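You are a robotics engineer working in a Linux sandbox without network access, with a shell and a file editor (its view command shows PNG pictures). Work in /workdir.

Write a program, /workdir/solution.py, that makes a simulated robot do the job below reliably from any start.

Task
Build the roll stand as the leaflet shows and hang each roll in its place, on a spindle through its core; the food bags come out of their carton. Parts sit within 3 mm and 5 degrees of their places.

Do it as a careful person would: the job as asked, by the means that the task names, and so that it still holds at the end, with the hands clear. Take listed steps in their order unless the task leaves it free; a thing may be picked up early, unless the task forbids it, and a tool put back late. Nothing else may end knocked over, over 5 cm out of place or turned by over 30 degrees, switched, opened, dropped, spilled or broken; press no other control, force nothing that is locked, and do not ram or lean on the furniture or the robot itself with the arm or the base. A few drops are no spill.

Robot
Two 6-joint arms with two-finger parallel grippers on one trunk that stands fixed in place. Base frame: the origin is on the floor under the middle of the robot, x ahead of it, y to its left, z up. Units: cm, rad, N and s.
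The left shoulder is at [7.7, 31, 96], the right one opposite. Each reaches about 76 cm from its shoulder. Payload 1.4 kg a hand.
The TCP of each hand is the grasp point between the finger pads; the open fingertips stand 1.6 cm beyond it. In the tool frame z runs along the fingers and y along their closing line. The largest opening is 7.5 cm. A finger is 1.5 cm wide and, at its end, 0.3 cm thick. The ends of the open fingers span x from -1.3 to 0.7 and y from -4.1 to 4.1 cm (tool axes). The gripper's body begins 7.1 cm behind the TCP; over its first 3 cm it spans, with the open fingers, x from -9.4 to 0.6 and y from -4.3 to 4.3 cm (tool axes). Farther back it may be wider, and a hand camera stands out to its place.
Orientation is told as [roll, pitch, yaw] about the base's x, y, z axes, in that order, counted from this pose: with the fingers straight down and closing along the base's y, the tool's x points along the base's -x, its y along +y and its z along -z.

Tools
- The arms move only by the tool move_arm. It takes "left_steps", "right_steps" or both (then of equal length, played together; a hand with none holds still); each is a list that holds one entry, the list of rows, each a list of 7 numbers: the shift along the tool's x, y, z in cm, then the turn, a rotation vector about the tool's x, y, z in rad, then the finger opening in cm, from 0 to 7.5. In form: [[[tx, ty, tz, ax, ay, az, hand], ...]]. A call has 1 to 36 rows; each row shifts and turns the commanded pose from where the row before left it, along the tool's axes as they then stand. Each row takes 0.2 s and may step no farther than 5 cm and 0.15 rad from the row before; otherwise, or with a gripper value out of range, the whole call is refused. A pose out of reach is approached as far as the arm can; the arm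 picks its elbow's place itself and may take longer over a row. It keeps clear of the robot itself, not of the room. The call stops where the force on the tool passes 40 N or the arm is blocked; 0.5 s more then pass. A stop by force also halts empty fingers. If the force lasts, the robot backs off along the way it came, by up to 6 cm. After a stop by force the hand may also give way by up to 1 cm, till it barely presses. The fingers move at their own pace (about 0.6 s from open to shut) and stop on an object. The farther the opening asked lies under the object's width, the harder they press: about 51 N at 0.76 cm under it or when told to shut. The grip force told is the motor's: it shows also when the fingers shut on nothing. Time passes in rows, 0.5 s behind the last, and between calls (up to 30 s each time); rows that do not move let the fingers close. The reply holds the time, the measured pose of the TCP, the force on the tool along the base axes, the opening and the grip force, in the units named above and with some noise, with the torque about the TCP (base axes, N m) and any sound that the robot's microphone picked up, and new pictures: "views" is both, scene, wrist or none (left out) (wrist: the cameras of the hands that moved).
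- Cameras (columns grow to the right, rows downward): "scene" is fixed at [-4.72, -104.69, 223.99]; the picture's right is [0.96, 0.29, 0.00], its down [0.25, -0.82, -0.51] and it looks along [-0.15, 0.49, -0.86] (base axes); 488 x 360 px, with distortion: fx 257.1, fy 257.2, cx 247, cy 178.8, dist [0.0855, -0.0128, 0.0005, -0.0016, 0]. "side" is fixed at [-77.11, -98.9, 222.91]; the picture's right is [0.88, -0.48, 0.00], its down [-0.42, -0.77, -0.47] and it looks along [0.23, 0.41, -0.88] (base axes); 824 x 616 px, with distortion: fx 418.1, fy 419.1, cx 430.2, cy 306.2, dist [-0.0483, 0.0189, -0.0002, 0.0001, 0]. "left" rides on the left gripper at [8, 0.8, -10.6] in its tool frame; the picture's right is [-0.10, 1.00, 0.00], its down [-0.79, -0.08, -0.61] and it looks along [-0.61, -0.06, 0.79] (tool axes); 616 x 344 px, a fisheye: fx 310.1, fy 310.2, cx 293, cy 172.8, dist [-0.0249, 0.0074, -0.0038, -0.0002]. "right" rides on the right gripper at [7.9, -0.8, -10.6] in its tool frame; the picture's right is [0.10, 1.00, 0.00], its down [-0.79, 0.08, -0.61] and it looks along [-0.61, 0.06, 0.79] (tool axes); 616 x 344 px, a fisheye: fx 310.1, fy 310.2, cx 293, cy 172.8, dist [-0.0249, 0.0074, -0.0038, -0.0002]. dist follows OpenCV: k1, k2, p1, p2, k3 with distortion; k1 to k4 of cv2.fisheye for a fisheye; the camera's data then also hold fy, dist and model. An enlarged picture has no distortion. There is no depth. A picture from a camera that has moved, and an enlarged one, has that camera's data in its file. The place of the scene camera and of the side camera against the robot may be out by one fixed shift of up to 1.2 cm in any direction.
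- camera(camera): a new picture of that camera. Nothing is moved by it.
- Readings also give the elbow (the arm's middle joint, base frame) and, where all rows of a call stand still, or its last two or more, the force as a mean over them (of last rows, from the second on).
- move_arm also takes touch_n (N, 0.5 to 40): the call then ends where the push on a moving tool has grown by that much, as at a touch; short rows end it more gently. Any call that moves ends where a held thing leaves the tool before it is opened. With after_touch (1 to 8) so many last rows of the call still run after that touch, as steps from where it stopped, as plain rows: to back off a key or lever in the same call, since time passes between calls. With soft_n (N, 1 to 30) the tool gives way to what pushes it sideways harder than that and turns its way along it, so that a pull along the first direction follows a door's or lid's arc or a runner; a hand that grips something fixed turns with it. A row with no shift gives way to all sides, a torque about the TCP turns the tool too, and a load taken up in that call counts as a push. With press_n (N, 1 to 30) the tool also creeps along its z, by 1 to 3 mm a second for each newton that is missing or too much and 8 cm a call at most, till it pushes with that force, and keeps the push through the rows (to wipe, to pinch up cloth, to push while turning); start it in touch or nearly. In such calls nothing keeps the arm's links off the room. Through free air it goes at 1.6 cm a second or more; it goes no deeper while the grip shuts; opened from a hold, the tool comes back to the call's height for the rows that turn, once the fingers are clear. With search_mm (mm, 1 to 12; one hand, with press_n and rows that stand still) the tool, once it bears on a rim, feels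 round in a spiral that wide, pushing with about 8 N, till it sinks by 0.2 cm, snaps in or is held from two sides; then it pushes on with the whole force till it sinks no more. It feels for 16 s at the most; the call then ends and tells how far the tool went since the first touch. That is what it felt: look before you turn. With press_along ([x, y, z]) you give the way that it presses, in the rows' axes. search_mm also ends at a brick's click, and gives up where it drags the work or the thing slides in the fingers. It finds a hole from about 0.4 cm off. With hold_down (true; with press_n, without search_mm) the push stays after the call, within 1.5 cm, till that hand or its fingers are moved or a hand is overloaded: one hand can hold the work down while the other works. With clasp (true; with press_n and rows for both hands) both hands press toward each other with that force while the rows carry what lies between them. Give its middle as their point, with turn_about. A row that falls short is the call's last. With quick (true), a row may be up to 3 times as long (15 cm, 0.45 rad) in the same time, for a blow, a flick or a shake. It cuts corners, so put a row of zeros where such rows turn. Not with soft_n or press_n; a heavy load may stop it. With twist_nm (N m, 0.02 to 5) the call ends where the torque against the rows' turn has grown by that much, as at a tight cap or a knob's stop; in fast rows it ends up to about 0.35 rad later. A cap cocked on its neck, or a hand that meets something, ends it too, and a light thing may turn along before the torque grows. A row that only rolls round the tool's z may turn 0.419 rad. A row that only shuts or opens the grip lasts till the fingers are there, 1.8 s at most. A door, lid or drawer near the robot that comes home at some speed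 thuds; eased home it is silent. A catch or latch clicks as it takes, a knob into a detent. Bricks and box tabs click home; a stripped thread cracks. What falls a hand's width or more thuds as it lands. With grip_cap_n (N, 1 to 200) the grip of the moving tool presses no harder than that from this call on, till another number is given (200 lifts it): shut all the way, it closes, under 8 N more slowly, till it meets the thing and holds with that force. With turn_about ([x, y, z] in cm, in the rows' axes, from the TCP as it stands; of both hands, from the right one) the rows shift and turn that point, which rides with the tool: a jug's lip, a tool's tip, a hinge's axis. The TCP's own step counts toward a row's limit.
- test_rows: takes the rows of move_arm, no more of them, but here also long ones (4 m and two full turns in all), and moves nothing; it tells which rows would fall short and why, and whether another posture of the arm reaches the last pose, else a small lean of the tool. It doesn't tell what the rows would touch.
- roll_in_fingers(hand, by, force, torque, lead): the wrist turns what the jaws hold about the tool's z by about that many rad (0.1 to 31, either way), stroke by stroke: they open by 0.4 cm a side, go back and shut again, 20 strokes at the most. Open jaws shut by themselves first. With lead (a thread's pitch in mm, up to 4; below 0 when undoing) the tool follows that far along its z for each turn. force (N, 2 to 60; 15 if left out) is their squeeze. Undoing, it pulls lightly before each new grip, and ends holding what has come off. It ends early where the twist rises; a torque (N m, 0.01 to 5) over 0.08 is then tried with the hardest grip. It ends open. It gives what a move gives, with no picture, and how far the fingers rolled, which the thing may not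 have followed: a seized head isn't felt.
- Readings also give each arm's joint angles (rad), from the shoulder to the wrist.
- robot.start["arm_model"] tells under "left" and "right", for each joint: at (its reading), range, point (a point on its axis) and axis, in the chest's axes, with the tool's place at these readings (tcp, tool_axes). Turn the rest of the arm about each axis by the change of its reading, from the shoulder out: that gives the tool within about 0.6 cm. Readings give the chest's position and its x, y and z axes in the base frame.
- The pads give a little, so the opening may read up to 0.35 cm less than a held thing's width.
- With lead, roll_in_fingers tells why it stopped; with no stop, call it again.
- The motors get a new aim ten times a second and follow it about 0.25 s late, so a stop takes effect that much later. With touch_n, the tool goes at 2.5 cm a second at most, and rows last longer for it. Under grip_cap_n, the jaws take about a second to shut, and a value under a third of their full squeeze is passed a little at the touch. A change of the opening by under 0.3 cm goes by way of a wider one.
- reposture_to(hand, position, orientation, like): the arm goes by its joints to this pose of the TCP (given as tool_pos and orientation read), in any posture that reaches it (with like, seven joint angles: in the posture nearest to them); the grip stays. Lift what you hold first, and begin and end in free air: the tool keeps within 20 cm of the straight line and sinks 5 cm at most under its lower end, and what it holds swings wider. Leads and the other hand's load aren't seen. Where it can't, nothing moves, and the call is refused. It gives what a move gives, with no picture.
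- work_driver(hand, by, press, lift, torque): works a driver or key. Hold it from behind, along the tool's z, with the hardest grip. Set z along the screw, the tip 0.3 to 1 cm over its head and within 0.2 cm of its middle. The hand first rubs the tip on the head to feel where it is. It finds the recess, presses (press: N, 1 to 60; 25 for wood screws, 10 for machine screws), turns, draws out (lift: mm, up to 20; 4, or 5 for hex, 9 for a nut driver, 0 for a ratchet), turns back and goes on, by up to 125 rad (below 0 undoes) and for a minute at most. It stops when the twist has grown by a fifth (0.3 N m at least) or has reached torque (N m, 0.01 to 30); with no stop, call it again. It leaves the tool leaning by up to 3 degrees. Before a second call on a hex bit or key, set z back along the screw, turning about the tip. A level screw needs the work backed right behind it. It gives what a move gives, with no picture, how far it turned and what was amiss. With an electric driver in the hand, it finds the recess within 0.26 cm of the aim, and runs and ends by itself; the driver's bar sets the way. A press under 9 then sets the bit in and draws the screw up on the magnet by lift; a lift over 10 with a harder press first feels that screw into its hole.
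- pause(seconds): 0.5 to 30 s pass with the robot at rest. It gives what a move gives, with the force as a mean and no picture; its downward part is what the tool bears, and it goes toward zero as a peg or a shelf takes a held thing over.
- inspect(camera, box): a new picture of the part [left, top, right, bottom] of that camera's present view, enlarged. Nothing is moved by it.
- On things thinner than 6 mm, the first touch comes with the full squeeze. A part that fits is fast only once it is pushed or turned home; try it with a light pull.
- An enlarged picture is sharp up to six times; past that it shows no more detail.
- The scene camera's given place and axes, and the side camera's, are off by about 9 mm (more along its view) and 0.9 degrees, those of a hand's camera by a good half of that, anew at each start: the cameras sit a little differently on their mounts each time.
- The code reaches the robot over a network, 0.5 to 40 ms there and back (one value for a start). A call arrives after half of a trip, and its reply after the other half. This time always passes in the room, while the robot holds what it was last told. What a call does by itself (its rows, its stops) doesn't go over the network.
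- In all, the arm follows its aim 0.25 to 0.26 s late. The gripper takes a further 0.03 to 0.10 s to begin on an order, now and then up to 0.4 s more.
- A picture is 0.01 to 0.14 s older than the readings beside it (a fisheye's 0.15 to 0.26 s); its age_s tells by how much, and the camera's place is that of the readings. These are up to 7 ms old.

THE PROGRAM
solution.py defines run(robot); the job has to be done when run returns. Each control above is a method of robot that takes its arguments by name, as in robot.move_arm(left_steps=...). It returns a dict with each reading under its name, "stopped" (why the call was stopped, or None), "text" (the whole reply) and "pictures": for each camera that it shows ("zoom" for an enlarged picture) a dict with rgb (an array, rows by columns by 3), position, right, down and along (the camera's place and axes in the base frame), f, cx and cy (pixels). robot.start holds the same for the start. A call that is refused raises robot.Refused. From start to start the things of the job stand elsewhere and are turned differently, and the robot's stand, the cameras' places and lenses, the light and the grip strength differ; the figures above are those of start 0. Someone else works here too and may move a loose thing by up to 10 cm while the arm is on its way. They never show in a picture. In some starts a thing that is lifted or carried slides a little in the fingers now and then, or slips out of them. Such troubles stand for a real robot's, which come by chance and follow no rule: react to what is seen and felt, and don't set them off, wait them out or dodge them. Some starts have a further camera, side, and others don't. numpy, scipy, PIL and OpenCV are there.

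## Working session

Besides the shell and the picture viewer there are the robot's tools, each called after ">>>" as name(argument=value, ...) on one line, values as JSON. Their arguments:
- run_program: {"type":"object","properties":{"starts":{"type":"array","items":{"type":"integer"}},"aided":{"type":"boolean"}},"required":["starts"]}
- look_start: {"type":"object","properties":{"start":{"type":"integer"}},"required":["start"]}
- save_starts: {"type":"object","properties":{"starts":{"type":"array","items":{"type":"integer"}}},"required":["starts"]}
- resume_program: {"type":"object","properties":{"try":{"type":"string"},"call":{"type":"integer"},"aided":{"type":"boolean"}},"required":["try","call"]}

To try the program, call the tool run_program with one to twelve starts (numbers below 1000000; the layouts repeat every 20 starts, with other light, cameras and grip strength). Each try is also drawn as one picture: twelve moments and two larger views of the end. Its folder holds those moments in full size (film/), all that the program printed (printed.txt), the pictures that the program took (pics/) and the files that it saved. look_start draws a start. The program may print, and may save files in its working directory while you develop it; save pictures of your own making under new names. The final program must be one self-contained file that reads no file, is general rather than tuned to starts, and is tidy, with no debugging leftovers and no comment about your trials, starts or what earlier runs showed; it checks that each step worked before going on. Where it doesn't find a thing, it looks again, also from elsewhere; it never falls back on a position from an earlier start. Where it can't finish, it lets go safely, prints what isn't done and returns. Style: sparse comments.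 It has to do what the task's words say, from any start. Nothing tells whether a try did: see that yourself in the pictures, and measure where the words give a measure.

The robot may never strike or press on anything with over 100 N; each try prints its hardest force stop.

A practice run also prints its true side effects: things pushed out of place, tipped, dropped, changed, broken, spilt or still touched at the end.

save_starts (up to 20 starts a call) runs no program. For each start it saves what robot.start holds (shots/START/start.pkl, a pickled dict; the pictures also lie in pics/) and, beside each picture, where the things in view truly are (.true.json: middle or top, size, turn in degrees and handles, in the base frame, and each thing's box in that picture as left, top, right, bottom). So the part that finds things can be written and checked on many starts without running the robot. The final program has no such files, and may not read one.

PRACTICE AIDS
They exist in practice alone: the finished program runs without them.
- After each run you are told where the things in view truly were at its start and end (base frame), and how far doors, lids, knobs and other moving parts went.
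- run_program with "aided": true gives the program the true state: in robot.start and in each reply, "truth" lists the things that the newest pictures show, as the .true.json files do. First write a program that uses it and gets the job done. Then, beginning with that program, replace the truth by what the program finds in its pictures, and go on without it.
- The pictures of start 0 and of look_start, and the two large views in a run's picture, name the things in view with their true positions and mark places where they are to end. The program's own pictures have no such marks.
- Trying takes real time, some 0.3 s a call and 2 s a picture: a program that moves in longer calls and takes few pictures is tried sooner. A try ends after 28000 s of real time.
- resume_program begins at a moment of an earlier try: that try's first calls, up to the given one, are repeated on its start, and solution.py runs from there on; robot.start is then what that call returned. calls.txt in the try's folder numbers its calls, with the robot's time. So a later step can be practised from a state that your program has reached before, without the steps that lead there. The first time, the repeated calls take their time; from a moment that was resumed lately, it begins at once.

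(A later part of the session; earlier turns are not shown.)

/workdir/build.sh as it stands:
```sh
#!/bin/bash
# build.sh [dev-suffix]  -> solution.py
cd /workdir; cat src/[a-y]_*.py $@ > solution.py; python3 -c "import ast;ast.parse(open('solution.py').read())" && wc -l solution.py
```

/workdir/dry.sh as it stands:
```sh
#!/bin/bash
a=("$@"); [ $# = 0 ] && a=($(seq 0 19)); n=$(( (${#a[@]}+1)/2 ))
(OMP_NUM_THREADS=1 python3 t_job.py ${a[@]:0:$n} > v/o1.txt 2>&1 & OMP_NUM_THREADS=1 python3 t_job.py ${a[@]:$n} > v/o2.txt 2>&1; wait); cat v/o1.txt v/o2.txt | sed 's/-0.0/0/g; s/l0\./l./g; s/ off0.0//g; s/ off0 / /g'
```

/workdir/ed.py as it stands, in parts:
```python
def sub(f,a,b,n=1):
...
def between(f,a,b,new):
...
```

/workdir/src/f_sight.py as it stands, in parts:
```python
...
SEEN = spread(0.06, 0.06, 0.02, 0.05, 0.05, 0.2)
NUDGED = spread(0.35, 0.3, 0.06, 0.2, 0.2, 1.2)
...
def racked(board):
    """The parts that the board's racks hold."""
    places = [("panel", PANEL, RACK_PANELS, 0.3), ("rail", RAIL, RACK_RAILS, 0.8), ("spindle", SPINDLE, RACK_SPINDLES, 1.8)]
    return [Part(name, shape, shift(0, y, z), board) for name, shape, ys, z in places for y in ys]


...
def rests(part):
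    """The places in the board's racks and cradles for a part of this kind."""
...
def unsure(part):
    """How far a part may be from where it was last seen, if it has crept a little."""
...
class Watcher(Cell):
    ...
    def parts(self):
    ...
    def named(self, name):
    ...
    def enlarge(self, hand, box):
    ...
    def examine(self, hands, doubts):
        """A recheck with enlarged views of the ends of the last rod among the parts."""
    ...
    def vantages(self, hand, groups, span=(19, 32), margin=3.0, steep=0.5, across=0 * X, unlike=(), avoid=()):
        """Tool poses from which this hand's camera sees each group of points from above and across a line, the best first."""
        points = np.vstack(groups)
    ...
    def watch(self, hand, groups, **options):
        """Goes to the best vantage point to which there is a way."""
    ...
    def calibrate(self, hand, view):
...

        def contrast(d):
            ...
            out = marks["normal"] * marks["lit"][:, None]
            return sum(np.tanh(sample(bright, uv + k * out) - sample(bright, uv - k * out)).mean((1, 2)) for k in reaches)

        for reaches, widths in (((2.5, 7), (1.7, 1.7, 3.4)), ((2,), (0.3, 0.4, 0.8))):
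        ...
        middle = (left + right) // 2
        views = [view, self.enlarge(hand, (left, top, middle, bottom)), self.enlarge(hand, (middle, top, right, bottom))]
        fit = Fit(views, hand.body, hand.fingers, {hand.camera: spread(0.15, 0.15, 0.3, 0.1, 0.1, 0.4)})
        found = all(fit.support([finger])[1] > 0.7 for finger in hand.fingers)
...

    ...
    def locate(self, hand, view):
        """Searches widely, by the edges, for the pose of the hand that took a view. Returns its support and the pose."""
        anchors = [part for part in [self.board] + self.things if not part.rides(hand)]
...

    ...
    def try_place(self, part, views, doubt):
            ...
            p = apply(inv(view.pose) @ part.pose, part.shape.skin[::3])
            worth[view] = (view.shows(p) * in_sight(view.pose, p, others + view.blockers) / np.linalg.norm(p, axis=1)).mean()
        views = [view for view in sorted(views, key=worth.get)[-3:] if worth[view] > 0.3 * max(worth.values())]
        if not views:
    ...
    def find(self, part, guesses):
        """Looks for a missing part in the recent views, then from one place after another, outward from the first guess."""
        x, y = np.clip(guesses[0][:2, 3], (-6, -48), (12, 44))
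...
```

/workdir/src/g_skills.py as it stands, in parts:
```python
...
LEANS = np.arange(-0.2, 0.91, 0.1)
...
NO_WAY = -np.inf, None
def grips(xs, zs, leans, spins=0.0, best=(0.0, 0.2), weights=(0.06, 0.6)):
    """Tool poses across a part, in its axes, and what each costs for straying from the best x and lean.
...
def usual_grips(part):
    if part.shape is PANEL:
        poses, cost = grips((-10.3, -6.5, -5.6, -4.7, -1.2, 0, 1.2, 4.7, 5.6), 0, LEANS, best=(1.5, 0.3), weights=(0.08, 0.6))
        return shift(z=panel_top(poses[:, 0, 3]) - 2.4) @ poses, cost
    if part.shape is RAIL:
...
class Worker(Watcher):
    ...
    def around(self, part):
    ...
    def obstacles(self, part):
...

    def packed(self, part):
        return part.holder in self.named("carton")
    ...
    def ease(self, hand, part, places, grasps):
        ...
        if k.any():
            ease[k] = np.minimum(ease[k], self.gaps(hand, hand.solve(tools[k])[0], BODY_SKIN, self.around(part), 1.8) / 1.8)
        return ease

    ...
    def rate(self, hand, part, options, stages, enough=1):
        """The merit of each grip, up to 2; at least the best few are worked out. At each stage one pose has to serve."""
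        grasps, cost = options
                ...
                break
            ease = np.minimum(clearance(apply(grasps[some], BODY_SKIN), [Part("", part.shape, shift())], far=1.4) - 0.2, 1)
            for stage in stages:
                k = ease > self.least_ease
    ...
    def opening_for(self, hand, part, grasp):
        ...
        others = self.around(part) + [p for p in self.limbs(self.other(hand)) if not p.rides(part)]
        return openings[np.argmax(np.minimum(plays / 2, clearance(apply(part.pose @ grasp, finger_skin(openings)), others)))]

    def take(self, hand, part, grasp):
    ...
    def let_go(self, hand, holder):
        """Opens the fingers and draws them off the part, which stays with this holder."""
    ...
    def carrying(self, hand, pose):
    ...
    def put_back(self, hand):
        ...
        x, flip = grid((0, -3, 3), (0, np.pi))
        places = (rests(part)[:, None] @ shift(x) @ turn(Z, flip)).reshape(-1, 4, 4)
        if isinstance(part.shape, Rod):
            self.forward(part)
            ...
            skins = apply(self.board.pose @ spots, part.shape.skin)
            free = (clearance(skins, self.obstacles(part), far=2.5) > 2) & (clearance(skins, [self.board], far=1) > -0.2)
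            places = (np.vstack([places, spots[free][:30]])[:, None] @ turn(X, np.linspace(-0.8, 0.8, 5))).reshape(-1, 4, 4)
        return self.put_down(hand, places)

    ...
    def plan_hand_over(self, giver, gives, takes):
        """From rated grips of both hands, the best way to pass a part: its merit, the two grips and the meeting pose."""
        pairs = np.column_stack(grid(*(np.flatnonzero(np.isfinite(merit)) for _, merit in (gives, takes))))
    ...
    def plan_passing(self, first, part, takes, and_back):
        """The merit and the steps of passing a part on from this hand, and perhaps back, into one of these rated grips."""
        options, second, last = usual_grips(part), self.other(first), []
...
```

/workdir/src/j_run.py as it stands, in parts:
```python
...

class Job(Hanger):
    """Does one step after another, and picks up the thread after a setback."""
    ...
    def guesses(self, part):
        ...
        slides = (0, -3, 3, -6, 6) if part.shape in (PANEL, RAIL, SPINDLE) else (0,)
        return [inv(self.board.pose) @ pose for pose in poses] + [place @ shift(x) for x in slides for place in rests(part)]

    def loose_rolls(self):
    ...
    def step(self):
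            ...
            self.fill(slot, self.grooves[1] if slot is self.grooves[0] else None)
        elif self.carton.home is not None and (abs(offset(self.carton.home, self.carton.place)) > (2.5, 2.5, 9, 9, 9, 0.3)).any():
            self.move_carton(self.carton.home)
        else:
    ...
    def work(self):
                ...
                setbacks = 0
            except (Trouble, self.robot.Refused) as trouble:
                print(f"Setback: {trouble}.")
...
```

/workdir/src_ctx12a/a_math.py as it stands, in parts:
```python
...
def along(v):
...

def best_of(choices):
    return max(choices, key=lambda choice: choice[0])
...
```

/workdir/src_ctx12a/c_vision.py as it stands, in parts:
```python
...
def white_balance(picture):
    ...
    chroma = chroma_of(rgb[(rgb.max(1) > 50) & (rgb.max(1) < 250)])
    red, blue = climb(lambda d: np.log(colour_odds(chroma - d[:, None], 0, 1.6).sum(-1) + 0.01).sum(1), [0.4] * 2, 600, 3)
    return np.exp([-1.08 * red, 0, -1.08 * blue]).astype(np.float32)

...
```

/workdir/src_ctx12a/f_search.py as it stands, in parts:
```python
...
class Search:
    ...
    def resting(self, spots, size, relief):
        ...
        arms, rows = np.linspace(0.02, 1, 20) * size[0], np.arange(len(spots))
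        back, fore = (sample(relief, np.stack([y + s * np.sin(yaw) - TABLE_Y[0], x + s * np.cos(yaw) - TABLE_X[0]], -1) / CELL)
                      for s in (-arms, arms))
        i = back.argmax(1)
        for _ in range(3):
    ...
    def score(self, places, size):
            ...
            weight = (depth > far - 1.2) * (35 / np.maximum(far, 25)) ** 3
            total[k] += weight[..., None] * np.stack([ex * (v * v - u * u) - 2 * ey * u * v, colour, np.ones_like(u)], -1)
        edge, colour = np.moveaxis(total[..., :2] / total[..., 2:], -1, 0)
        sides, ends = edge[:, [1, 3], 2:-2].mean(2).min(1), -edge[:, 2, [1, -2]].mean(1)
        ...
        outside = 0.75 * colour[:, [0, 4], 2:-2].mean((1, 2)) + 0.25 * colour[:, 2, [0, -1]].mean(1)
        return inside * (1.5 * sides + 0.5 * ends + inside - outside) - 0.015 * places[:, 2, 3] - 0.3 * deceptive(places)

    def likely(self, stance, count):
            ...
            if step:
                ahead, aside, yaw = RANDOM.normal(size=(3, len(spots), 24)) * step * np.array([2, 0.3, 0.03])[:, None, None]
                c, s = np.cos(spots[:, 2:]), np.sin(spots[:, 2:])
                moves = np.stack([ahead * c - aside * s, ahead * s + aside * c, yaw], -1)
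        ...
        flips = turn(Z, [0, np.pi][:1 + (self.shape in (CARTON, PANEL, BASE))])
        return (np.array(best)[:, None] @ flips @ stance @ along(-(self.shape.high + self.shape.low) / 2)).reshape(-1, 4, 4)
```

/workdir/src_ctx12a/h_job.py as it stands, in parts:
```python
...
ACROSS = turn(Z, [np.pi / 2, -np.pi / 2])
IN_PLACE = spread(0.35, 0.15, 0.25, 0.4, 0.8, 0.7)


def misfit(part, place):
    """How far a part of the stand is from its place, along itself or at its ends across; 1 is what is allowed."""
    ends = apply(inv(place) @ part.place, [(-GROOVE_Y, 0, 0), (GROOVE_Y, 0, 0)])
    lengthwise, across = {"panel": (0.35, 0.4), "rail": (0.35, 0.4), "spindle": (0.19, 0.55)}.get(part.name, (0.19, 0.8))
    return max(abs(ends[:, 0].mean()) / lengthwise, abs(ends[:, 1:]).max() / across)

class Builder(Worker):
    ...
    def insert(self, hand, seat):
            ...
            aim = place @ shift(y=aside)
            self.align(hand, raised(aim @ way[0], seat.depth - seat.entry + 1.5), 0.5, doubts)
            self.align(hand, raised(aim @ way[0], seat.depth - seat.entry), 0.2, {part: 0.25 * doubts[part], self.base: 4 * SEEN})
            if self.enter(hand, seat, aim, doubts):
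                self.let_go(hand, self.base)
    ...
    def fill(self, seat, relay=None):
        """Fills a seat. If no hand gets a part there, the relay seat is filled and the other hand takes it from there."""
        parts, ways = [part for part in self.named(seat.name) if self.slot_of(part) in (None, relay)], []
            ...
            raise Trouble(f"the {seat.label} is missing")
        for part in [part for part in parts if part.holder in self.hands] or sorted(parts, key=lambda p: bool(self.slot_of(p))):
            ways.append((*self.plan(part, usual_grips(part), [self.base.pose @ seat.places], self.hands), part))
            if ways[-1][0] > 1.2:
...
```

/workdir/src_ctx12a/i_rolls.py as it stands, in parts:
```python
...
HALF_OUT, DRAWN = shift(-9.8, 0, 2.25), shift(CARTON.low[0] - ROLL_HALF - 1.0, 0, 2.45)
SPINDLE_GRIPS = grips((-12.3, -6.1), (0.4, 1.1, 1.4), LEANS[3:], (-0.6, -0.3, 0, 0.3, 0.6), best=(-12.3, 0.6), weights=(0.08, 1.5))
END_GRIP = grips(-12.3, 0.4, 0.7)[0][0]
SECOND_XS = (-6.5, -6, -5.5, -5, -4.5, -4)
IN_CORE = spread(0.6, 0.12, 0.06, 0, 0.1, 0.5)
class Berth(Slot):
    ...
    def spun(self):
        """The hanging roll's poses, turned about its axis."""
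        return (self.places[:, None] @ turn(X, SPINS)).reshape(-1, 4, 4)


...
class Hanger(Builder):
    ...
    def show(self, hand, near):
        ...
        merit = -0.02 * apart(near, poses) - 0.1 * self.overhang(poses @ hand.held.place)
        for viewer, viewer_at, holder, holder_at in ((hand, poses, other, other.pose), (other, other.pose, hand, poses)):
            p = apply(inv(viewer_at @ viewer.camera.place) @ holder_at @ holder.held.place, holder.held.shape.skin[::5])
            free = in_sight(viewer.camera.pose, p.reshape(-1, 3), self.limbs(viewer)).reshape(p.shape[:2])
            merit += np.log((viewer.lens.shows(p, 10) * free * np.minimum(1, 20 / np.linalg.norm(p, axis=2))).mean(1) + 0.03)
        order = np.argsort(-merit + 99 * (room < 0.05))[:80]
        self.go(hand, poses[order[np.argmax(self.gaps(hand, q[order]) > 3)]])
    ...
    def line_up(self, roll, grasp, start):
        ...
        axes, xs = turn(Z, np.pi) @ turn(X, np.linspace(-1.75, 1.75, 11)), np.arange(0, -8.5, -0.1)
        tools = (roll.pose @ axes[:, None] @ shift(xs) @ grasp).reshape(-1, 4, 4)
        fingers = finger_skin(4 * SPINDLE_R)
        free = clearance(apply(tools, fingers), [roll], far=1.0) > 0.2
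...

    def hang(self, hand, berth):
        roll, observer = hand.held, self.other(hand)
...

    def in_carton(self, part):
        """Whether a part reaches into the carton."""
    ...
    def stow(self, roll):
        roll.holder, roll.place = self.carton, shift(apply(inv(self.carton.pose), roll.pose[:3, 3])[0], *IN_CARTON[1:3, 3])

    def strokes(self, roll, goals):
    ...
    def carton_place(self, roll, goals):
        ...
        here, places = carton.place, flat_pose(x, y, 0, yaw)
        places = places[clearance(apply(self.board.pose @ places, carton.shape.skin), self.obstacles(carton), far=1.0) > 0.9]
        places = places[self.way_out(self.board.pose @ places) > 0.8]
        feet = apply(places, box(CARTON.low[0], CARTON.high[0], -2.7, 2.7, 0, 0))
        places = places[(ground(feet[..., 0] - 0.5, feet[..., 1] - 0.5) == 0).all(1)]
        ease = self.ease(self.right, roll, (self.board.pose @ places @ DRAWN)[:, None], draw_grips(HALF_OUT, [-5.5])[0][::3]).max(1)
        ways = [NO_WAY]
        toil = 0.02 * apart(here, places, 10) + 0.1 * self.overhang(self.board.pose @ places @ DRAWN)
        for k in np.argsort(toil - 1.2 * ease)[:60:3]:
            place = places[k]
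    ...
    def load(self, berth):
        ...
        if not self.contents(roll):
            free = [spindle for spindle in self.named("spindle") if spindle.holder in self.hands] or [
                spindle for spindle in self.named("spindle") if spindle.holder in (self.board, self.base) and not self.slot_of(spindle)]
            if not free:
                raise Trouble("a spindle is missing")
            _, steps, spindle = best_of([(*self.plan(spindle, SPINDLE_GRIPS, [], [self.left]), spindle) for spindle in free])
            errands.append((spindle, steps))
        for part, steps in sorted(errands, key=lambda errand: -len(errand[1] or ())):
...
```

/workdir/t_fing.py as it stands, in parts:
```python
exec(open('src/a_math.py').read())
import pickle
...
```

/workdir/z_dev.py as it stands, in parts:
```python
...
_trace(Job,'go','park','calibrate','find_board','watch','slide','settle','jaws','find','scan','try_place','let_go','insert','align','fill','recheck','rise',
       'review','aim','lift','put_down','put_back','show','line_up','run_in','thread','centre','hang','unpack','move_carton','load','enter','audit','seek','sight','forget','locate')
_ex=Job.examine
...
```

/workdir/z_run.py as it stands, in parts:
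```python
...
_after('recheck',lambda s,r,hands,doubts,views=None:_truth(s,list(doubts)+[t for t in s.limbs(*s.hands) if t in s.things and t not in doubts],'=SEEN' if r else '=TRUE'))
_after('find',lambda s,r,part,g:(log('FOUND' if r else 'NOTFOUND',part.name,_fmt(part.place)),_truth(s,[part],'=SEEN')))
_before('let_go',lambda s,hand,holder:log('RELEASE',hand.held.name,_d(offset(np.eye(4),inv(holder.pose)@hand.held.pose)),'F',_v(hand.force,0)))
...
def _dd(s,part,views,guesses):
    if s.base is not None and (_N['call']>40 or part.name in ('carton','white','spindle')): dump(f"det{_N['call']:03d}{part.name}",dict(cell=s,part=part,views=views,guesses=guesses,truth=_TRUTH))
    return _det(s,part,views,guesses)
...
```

```bash
cd /workdir && cat > e.py <<'E'
from ed import *
f='src/c_vision.py'
sub(f,'''    red, blue = climb(lambda d: np.log(colour_odds(chroma - d[:, None], 0, 1.6).sum(-1) + 0.01).sum(1), [0.4] * 2, 600, 3)
''','''
    def score(cast):
        return np.log(colour_odds(chroma - cast[:, None], 0, 1.6).sum(-1) + 0.01).sum(1)

    red, blue = climb(score, [0.4] * 2, 600, 3)
'''.replace('cast','tint'))
f='src/f_search.py'
sub(f,'''        back, fore = (sample(relief, np.stack([y + s * np.sin(yaw) - TABLE_Y[0], x + s * np.cos(yaw) - TABLE_X[0]], -1) / CELL)
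                      for s in (-arms, arms))
''','''        x, y = x - TABLE_X[0], y - TABLE_Y[0]
        back, fore = (sample(relief, np.stack([y + s * np.sin(yaw), x + s * np.cos(yaw)], -1) / CELL)
                      for s in (-arms, arms))
''')
sub(f,'''            total[k] += weight[..., None] * np.stack([ex * (v * v - u * u) - 2 * ey * u * v, colour, np.ones_like(u)], -1)
''','''            lengthwise = ex * (v * v - u * u) - 2 * ey * u * v
            total[k] += weight[..., None] * np.stack([lengthwise, colour, np.ones_like(u)], -1)
''')
sub(f,'''        return inside * (1.5 * sides + 0.5 * ends + inside - outside) - 0.015 * places[:, 2, 3] - 0.3 * deceptive(places)
''','''        unlikely = 0.015 * places[:, 2, 3] + 0.3 * deceptive(places)
        return inside * (1.5 * sides + 0.5 * ends + inside - outside) - unlikely
''')
sub(f,'''                ahead, aside, yaw = RANDOM.normal(size=(3, len(spots), 24)) * step * np.array([2, 0.3, 0.03])[:, None, None]
''','''                ahead, aside, yaw = (RANDOM.normal(0, step * width, (len(spots), 24)) for width in (2, 0.3, 0.03))
''')
sub(f,'''        return (np.array(best)[:, None] @ flips @ stance @ along(-(self.shape.high + self.shape.low) / 2)).reshape(-1, 4, 4)
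''','''        return combined(np.array(best), flips) @ stance @ along(-(self.shape.high + self.shape.low) / 2)
''')
f='src/a_math.py'
sub(f,'''def best_of(choices):''','''def combined(poses, moves):
    """Each of the poses with each of the moves."""
    return (poses[:, None] @ moves).reshape(-1, 4, 4)


def best_of(choices):''')
f='src/f_sight.py'
sub(f,'''    places = [("panel", PANEL, RACK_PANELS, 0.3), ("rail", RAIL, RACK_RAILS, 0.8), ("spindle", SPINDLE, RACK_SPINDLES, 1.8)]
''','''    places = [("panel", PANEL, RACK_PANELS, 0.3), ("rail", RAIL, RACK_RAILS, 0.8),
              ("spindle", SPINDLE, RACK_SPINDLES, 1.8)]
''')
sub(f,'''"""Tool poses from which this hand's camera sees each group of points from above and across a line, the best first."""''',
'''"""Tool poses from which the camera sees each group of points from above and across a line, the best first."""''')
sub(f,'''            return sum(np.tanh(sample(bright, uv + k * out) - sample(bright, uv - k * out)).mean((1, 2)) for k in reaches)
''','''            steps = [sample(bright, uv + k * out) - sample(bright, uv - k * out) for k in reaches]
            return np.tanh(steps).mean((2, 3)).sum(0)
''')
sub(f,'''        views = [view, self.enlarge(hand, (left, top, middle, bottom)), self.enlarge(hand, (middle, top, right, bottom))]
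''','''        views = [view] + [self.enlarge(hand, (a, top, b, bottom)) for a, b in ((left, middle), (middle, right))]
''')
sub(f,'''"""Searches widely, by the edges, for the pose of the hand that took a view. Returns its support and the pose."""''',
'''"""Searches widely, by the edges, for the pose of the hand that took a view. Returns its support and it."""''')
sub(f,'''            worth[view] = (view.shows(p) * in_sight(view.pose, p, others + view.blockers) / np.linalg.norm(p, axis=1)).mean()
''','''            shown = view.shows(p) & in_sight(view.pose, p, others + view.blockers)
            worth[view] = (shown / np.linalg.norm(p, axis=1)).mean()
''')
sub(f,'''"""Looks for a missing part in the recent views, then from one place after another, outward from the first guess."""''',
'''"""Looks for a missing part in the recent views, then from place after place, outward from the first guess."""''')
f='src/g_skills.py'
sub(f,'''        poses, cost = grips((-10.3, -6.5, -5.6, -4.7, -1.2, 0, 1.2, 4.7, 5.6), 0, LEANS, best=(1.5, 0.3), weights=(0.08, 0.6))
''','''        between_slots = (-10.3, -6.5, -5.6, -4.7, -1.2, 0, 1.2, 4.7, 5.6)
        poses, cost = grips(between_slots, 0, LEANS, best=(1.5, 0.3), weights=(0.08, 0.6))
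''')
sub(f,'''            ease[k] = np.minimum(ease[k], self.gaps(hand, hand.solve(tools[k])[0], BODY_SKIN, self.around(part), 1.8) / 1.8)
''','''            gaps = self.gaps(hand, hand.solve(tools[k])[0], BODY_SKIN, self.around(part), 1.8)
            ease[k] = np.minimum(ease[k], gaps / 1.8)
''')
sub(f,'''"""The merit of each grip, up to 2; at least the best few are worked out. At each stage one pose has to serve."""''',
'''"""The merit of each grip, up to 2, worked out for enough of the best. At each stage one pose has to serve."""''')
sub(f,'''            ease = np.minimum(clearance(apply(grasps[some], BODY_SKIN), [Part("", part.shape, shift())], far=1.4) - 0.2, 1)
''','''            ease = clearance(apply(grasps[some], BODY_SKIN), [Part("", part.shape, shift())], far=1.2) - 0.2
''')
sub(f,'''        return openings[np.argmax(np.minimum(plays / 2, clearance(apply(part.pose @ grasp, finger_skin(openings)), others)))]
''','''        gaps = clearance(apply(part.pose @ grasp, finger_skin(openings)), others)
        return openings[np.argmax(np.minimum(plays / 2, gaps))]
''')
sub(f,'''        places = (rests(part)[:, None] @ shift(x) @ turn(Z, flip)).reshape(-1, 4, 4)
''','''        places = combined(rests(part), shift(x) @ turn(Z, flip))
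''')
sub(f,'''            free = (clearance(skins, self.obstacles(part), far=2.5) > 2) & (clearance(skins, [self.board], far=1) > -0.2)
            places = (np.vstack([places, spots[free][:30]])[:, None] @ turn(X, np.linspace(-0.8, 0.8, 5))).reshape(-1, 4, 4)
''','''            free = clearance(skins, self.obstacles(part), far=2.5) > 2
            free &= clearance(skins, [self.board], far=1) > -0.2
            places = combined(np.vstack([places, spots[free][:30]]), turn(X, np.linspace(-0.8, 0.8, 5)))
''')
sub(f,'''"""From rated grips of both hands, the best way to pass a part: its merit, the two grips and the meeting pose."""''',
'''"""From rated grips of both hands, the best way to pass a part: its merit, both grips and the meeting pose."""''')
sub(f,'''"""The merit and the steps of passing a part on from this hand, and perhaps back, into one of these rated grips."""''',
'''"""The merit and the steps of passing a part on from this hand, and perhaps back, into one of these grips."""''')
f='src/h_job.py'
sub(f,'''    lengthwise, across = {"panel": (0.35, 0.4), "rail": (0.35, 0.4), "spindle": (0.19, 0.55)}.get(part.name, (0.19, 0.8))
''','''    lengthwise, across = LEEWAY[part.name]
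''')
sub(f,'''IN_PLACE = spread(0.35, 0.15, 0.25, 0.4, 0.8, 0.7)
''','''IN_PLACE = spread(0.35, 0.15, 0.25, 0.4, 0.8, 0.7)
LEEWAY = {"panel": (0.35, 0.4), "rail": (0.35, 0.4), "spindle": (0.19, 0.55), **dict.fromkeys(ROLLS, (0.19, 0.8))}
''')
sub(f,'''            self.align(hand, raised(aim @ way[0], seat.depth - seat.entry + 1.5), 0.5, doubts)
            self.align(hand, raised(aim @ way[0], seat.depth - seat.entry), 0.2, {part: 0.25 * doubts[part], self.base: 4 * SEEN})
''','''            above = raised(aim @ way[0], seat.depth - seat.entry)
            self.align(hand, raised(above, 1.5), 0.5, doubts)
            self.align(hand, above, 0.2, {part: 0.25 * doubts[part], self.base: 4 * SEEN})
''')
sub(f,'''"""Fills a seat. If no hand gets a part there, the relay seat is filled and the other hand takes it from there."""''',
'''"""Fills a seat. If no hand gets a part there, the part goes to the relay seat first, for the other hand."""''')
sub(f,'''        for part in [part for part in parts if part.holder in self.hands] or sorted(parts, key=lambda p: bool(self.slot_of(p))):
''','''        parts.sort(key=lambda part: bool(self.slot_of(part)))
        for part in self.held_first(parts):
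''')
f='src/g_skills.py'
sub(f,'''    def packed(self, part):''','''    def held_first(self, parts):
        """Those of the parts that are in a hand, or else all."""
        return [part for part in parts if part.holder in self.hands] or parts

    def packed(self, part):''')
f='src/i_rolls.py'
sub(f,'''SPINDLE_GRIPS = grips((-12.3, -6.1), (0.4, 1.1, 1.4), LEANS[3:], (-0.6, -0.3, 0, 0.3, 0.6), best=(-12.3, 0.6), weights=(0.08, 1.5))
''','''SPINDLE_GRIPS = grips((-12.3, -6.1), (0.4, 1.1, 1.4), LEANS[3:], (-0.6, -0.3, 0, 0.3, 0.6),
                      best=(-12.3, 0.6), weights=(0.08, 1.5))
''')
sub(f,'''        return (self.places[:, None] @ turn(X, SPINS)).reshape(-1, 4, 4)
''','''        return combined(self.places, turn(X, SPINS))
''')
sub(f,'''            p = apply(inv(viewer_at @ viewer.camera.place) @ holder_at @ holder.held.place, holder.held.shape.skin[::5])
            free = in_sight(viewer.camera.pose, p.reshape(-1, 3), self.limbs(viewer)).reshape(p.shape[:2])
            merit += np.log((viewer.lens.shows(p, 10) * free * np.minimum(1, 20 / np.linalg.norm(p, axis=2))).mean(1) + 0.03)
''','''            load = holder.held
            p = apply(inv(viewer_at @ viewer.camera.place) @ holder_at @ load.place, load.shape.skin[::5])
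            free = in_sight(viewer.camera.pose, p.reshape(-1, 3), self.limbs(viewer)).reshape(p.shape[:2])
            worth = viewer.lens.shows(p, 10) * free * np.minimum(1, 20 / np.linalg.norm(p, axis=2))
            merit += np.log(worth.mean(1) + 0.03)
''')
sub(f,'''        tools = (roll.pose @ axes[:, None] @ shift(xs) @ grasp).reshape(-1, 4, 4)
''','''        tools = roll.pose @ combined(axes, shift(xs)) @ grasp
''')
between(f,'    def hang(self, hand, berth):','    def in_carton(self, part):','''    def hanging(self, hand, place, x, z):
        """The tool pose that brings the held roll this far along and above its place in the base's axes."""
        return self.carrying(hand, self.base.pose @ place @ shift(x, 0, z))

    def observe(self, hand, place, eyes):
        """Takes the other hand's camera to a new point from which it sees an end of the roll that is being hung."""
        observer = self.other(hand)
        spots = [grid((6, 10, 12, 13), (-1, 1), (2.3, 4)), grid((10.5, 12.2, 13), (-0.6, 0.6), 1.0)]
        coming = hand.ghost(self.hanging(hand, place, 0, 0)) + [Part("", hand.held.shape, place, self.base)]
        self.watch(observer, [apply(self.base.pose @ place, np.column_stack(spot)) for spot in spots], span=(18, 28),
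                   steep=0.6, across=self.base.pose[:3, 1], unlike=eyes, avoid=coming)
        eyes.append(observer.camera.pose)

    def gauge(self, hand, spindle, place, eyes):
        """Whether the spindle lies in its slots, and how far it is off their middle; 0 if no view tells that."""
        for again in (True, True, False):
            doubts = {hand.held: 0.3 * unsure(hand.held), spindle: IN_PLACE, self.base: 4 * SEEN}
            fit = self.examine([hand, self.other(hand)], doubts)
            gauged = bool(fit) and fit.doubt(spindle)[0, 0] < 0.1 ** 2
            if gauged or not again:
                break
            self.observe(hand, place, eyes)
        ends = apply(inv(self.base.pose @ raised(place, CORE_PLAY)) @ spindle.pose, BEARINGS)
        return bool(fit) and np.abs(ends[:, 1:]).max() < 0.55, gauged * ends[:, 0].mean()

    def lodge(self, hand, spindle, place, clear):
        """Lowers the roll till its spindle lies in the slots. A spindle that is off centre is lifted and set anew."""
        roll, eyes = hand.held, []
        self.observe(hand, place, eyes)
        self.rest(spindle, roll)
        doubts = {roll: unsure(roll), spindle: IN_CORE, self.base: NUDGED}
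        self.align(hand, raised(place, clear + 1.2), 0.4, doubts)
        for attempt in range(6):
            if attempt == 3:
                self.observe(hand, place, eyes)
            off = self.rest(spindle, roll)
            x = np.clip(-off, -0.45, 0.45)
            if offset(self.base.pose @ place, roll.pose)[2] > clear:
                self.settle(hand, self.hanging(hand, place, x, clear + 0.6), 0.15, way=-0.5 * Z)
            else:
                self.settle(hand, self.hanging(hand, place, x, 2 * CORE_PLAY + 0.7), 0.1, 3, way=-0.4 * Z)
            self.slide(hand, self.hanging(hand, place, x, CORE_PLAY), pace=0.5, free=False)
            off += offset(self.base.pose @ place, roll.pose)[0]
            spindle.put(self.base.pose @ place @ shift(off, 0, CORE_PLAY), self.base)
            seated, off = self.gauge(hand, spindle, place, eyes)
            if seated and abs(off) < 0.11 + 0.02 * attempt:
                return True
            if seated:
                self.slide(hand, self.hanging(hand, place, np.clip(off, -0.45, 0.45), CORE_PLAY), pace=0.4, free=False)
            self.rest(spindle, roll)
            self.slide(hand, raised(hand.pose, CORE_PLAY + 0.9 if seated else clear + 0.5), pace=0.6, free=False)
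            if not seated:
                self.align(hand, raised(place, clear + 1.2), 0.3, doubts)
        return False

    def hang(self, hand, berth):
        """Lays the spindle in its slots, then centres the roll on it."""
        roll, observer = hand.held, self.other(hand)
        spindle, = self.contents(roll)
        ease = self.ease(hand, roll, self.base.pose @ berth.spun(), inv(roll.place))
        side, spin = divmod(np.argmax(2 * ease - 0.5 * np.tile(abs(SPINS), 2)), len(SPINS))
        place, clear = berth.places[side], 2 * CORE_PLAY + berth.depth
        self.reframe(roll, roll.pose @ turn(X, -SPINS[spin]))
        self.go(hand, self.hanging(hand, place, 0, clear + 2.5))
        if not self.lodge(hand, spindle, place, clear):
            self.slide(hand, raised(hand.pose, clear + 1))
            raise Trouble(f"the spindle of the {berth.label} does not settle in its slots")
        for attempt in range(4):
            self.settle(hand, self.hanging(hand, place, 0, 0.3), 0.07, 2, way=-0.4 * Z)
            self.examine([hand, observer], {roll: 0.1 * unsure(roll), self.base: 2 * SEEN})
            if abs(offset(self.base.pose @ place, roll.pose)[0]) < 0.08 + 0.02 * attempt:
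                break
        self.let_go(hand, self.base)
        roll.place = place @ shift(offset(place, roll.place)[0])
        berth.parts = {roll: place, spindle: raised(place, CORE_PLAY)}
        self.audit(berth, [observer, hand])

''')
sub(f,'''        roll.holder, roll.place = self.carton, shift(apply(inv(self.carton.pose), roll.pose[:3, 3])[0], *IN_CARTON[1:3, 3])
''','''        x = apply(inv(self.carton.pose), roll.pose[:3, 3])[0]
        roll.holder, roll.place = self.carton, shift(x, *IN_CARTON[1:3, 3])
''')
sub(f,'''        places = places[clearance(apply(self.board.pose @ places, carton.shape.skin), self.obstacles(carton), far=1.0) > 0.9]
''','''        skins = apply(self.board.pose @ places, carton.shape.skin)
        places = places[clearance(skins, self.obstacles(carton), far=1.0) > 0.9]
''')
sub(f,'''        ease = self.ease(self.right, roll, (self.board.pose @ places @ DRAWN)[:, None], draw_grips(HALF_OUT, [-5.5])[0][::3]).max(1)
        ways = [NO_WAY]
        toil = 0.02 * apart(here, places, 10) + 0.1 * self.overhang(self.board.pose @ places @ DRAWN)
''','''        drawn, ways = self.board.pose @ places @ DRAWN, [NO_WAY]
        ease = self.ease(self.right, roll, drawn[:, None], draw_grips(HALF_OUT, [-5.5])[0][::3]).max(1)
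        toil = 0.02 * apart(here, places, 10) + 0.1 * self.overhang(drawn)
''')
sub(f,'''            free = [spindle for spindle in self.named("spindle") if spindle.holder in self.hands] or [
                spindle for spindle in self.named("spindle") if spindle.holder in (self.board, self.base) and not self.slot_of(spindle)]
            if not free:
                raise Trouble("a spindle is missing")
            _, steps, spindle = best_of([(*self.plan(spindle, SPINDLE_GRIPS, [], [self.left]), spindle) for spindle in free])
''','''            free = [part for part in self.named("spindle") if part.holder.name not in ROLLS and not self.slot_of(part)]
            if not free:
                raise Trouble("a spindle is missing")
            ways = [(*self.plan(part, SPINDLE_GRIPS, [], [self.left]), part) for part in self.held_first(free)]
            _, steps, spindle = best_of(ways)
''')
f='src/h_job.py'
sub(f,'''    ends = apply(inv(place) @ part.place, [(-GROOVE_Y, 0, 0), (GROOVE_Y, 0, 0)])
''','''    ends = apply(inv(place) @ part.place, BEARINGS)
''')
sub(f,'''IN_PLACE = spread''','''BEARINGS = [(-GROOVE_Y, 0, 0), (GROOVE_Y, 0, 0)]
IN_PLACE = spread''')
f='src/j_run.py'
sub(f,'''        return [inv(self.board.pose) @ pose for pose in poses] + [place @ shift(x) for x in slides for place in rests(part)]
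''','''        resting = [place @ shift(x) for x in slides for place in rests(part)]
        return [inv(self.board.pose) @ pose for pose in poses] + resting
''')
sub(f,'''        elif self.carton.home is not None and (abs(offset(self.carton.home, self.carton.place)) > (2.5, 2.5, 9, 9, 9, 0.3)).any():
''','''        elif strayed(self.carton):
''')
sub(f,'''class Job(Hanger):''','''def strayed(part):
    """Whether a part that has been picked up stands away from where it stood at first."""
    return part.home is not None and (abs(offset(part.home, part.place))[[0, 1, 5]] > (2.5, 2.5, 0.3)).any()


class Job(Hanger):''')
sub(f,'''            except (Trouble, self.robot.Refused) as trouble:''','''            except Exception as trouble:''',2)
E
python3 e.py && ./build.sh && awk 'length>120{print FILENAME":"FNR": "length}' src/*.py; cat ed.py
```

```text
2693 solution.py
src/i_rolls.py:60: 121
def sub(f,a,b,n=1):
    p='/workdir/src/'+f.replace('src/','').replace('.py','')+'.py';s=open(p).read();assert s.count(a)>=1,(f,a[:60]);assert n!=1 or s.count(a)==1,(f,a[:60],s.count(a));open(p,'w').write(s.replace(a,b))
def between(f,a,b,new):
    p='/workdir/src/'+f.replace('src/','').replace('.py','')+'.py';s=open(p).read();i=s.index(a);j=s.index(b,i) if b else len(s);open(p,'w').write(s[:i]+new+s[j:])
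```

```bash
cd /workdir && sed -n 60p src/i_rolls.py && cat > e.py <<'E'
from ed import *
f='src/i_rolls.py'
sub(f,'''        for viewer, viewer_at, holder, holder_at in ((hand, poses, other, other.pose), (other, other.pose, hand, poses)):
            load = holder.held
            p = apply(inv(viewer_at @ viewer.camera.place) @ holder_at @ load.place, load.shape.skin[::5])
''','''        tools = {hand: poses, other: other.pose}
        for viewer, load in ((hand, other.held), (other, hand.held)):
            p = apply(inv(tools[viewer] @ viewer.camera.place) @ tools[load.holder] @ load.place, load.shape.skin[::5])
''')
E
python3 e.py && sed -i "s/'review','aim',/'review','aim','lodge','take_bearings',/; s/^_after('find',lambda s,r,part,g:(log('FOUND' if r else 'NOTFOUND'/_after('spot',lambda s,r,part,g:r and _truth(s,[part],'=SEEN'))\n&/" z_dev.py && sed -i "s/_fmt(part.place)),_truth(s,\[part\],'=SEEN')))/_fmt(part.place)),))/" z_dev.py && grep -n "_after('spot\|_after('find" z_dev.py && ./build.sh z_dev.py z_run.py && python3 smoke.py | tail -3 && ./dry.sh 7 9 15 19 | cut -c1-420
```

```text
        for viewer, viewer_at, holder, holder_at in ((hand, poses, other, other.pose), (other, other.pose, hand, poses)):
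```

```bash
cd /workdir && cat > e2.py <<'E'
s=open('z_dev.py').read()
print([l for l in s.split('\n') if "_after('spot" in l or "_after('find" in l or 'lodge' in l])
E
python3 e2.py; grep -n "tools = {hand" src/i_rolls.py
```

```text
["       'review','aim','lodge','take_bearings','lift','put_down','put_back','show','line_up','run_in','thread','centre','hang','unpack','move_carton','load','enter','audit','seek','sight','forget','locate')"]
60:        tools = {hand: poses, other: other.pose}
```

```bash
cd /workdir && python3 - <<'E'
s=open('z_run.py').read()
a="""_after('find',lambda s,r,part,g:(log('FOUND' if r else 'NOTFOUND',part.name,_fmt(part.place)),_truth(s,[part],'=SEEN')))"""
assert a in s
s=s.replace(a,"""_after('spot',lambda s,r,part,g:r and (log('FOUND',part.name,_fmt(part.place)),_truth(s,[part],'=SEEN')))
_after('find',lambda s,r,part,g:r or log('NOTFOUND',part.name))""")
s=s.replace("if s.base is not None and (_N['call']>40 or part.name in ('carton','white','spindle'))","if s.base is not None and (_N['call']>50 or part.name in ('carton','white','spindle'))")
open('z_run.py','w').write(s)
E
./build.sh z_dev.py z_run.py && python3 smoke.py | tail -5; ./dry.sh 7 9 15 19 | cut -c1-420
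```

```text
2868 solution.py
7 L:pa(1 l.6) R:pa(1 l.5) L:pa(1 l.6) L:ra(4 l.2) R:ra(1 l0H) L:ra(0 l.5) R:si(-1 l.4) L:sp(-12 l.6) @-12,-3,17/79 V20/-0.1/0.7 R:br(-3 l.4) L:sp(-12 l.6) @-2,-8,17/90 V21/-0.1/0.7 R:bl(-3 l.4) L:sp(-12 l.6) @-2,-2,21/92 V22/0.1/0.7 R:wh(-3 l.2) L:sp(-12 l.8) @-6,-6,17/81 V23/0.1/0.6 | rows 1874 calls 240 looks 61 33s
9 L:pa(1 l.3) L:pa(1 l.3) L:ra(0 l.3) L:ra(0 l.2) R:si(-1 l.4) L:sp(-6 l.1) @1,-16,18/94 off6.3 @-8,-23,16/85 L:sp(-12 l.7) V21/0.0/0.7 R:br(-3 l.4) L:sp(-6 l.1) @7,-11,20/66 off6.3 @-8,-11,16/95 L:sp(-12 l.7) V19/-0.1/0.7 R:bl(-3 l.4) L:sp(-6 l.1) @-0,-20,18/76 off6.3 @-9,-17,16/83 L:sp(-12 l.7) V20/0.1/0.8 R:ca(-2 l.2) put[  0. -29.],76 R:wh(-8 l.4) R:wh(-5 l.3) L:sp(-6 l.1) @3,-15,17/114 off6.3 @-3,-17,17/85 L:sp(
15 L:pa(1 l.3) L:pa(-6 l.9) L:ra(-6 l.8) R:ra(-9 l.2) L:ra(0 l.2) R:si(-1 l.4) L:sp(-12 l.6) @-0,-6,19/94 V27/-0.5/0.5 R:br(-3 l.4) L:sp(-12 l.6) @-1,-8,20/102 V28/0/0.6 R:bl(-3 l.4) L:sp(-12 l.6) @3,-5,22/90 V26/-0.2/0.6 R:wh(-8 l.4) R:wh(-5 l.3) L:sp(-6 l.6) @-6,-9,21/95 off5.8 @-9,-6,20/100 L:sp(-12 l.7) V28/-0.1/0.6 | rows 2000 calls 253 looks 61 32s
19 L:pa(1 l.6) L:pa(1 l.3) L:ra(0 l.6) L:ra(0 l.2) R:sp(-2 l.3) L:sp(-12 l.6) R:si(-3 l.1) @-6,-13,16/78 V22/-0.1/0.7 R:sp(0 l.6) L:sp(-12 l.7) R:br(-3 l.2) @-8,-13,15/82 off0.4 V21/-0.1/0.8 R:sp(0 l.7) L:sp(-12 l.7) R:bl(-3 l.2) @2,-9,20/106 V21/0.1/0.7 R:sp(-4 l.1) L:sp(-12 l.6) R:wh(-0 l0) @1,-15,19/72 off0.1 V25/0.1/0.7 | rows 2100 calls 264 looks 60 59ssmoke ok
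```

```bash
cd /workdir && cp -r src src_ctx12b
```

```text
(no output)
```

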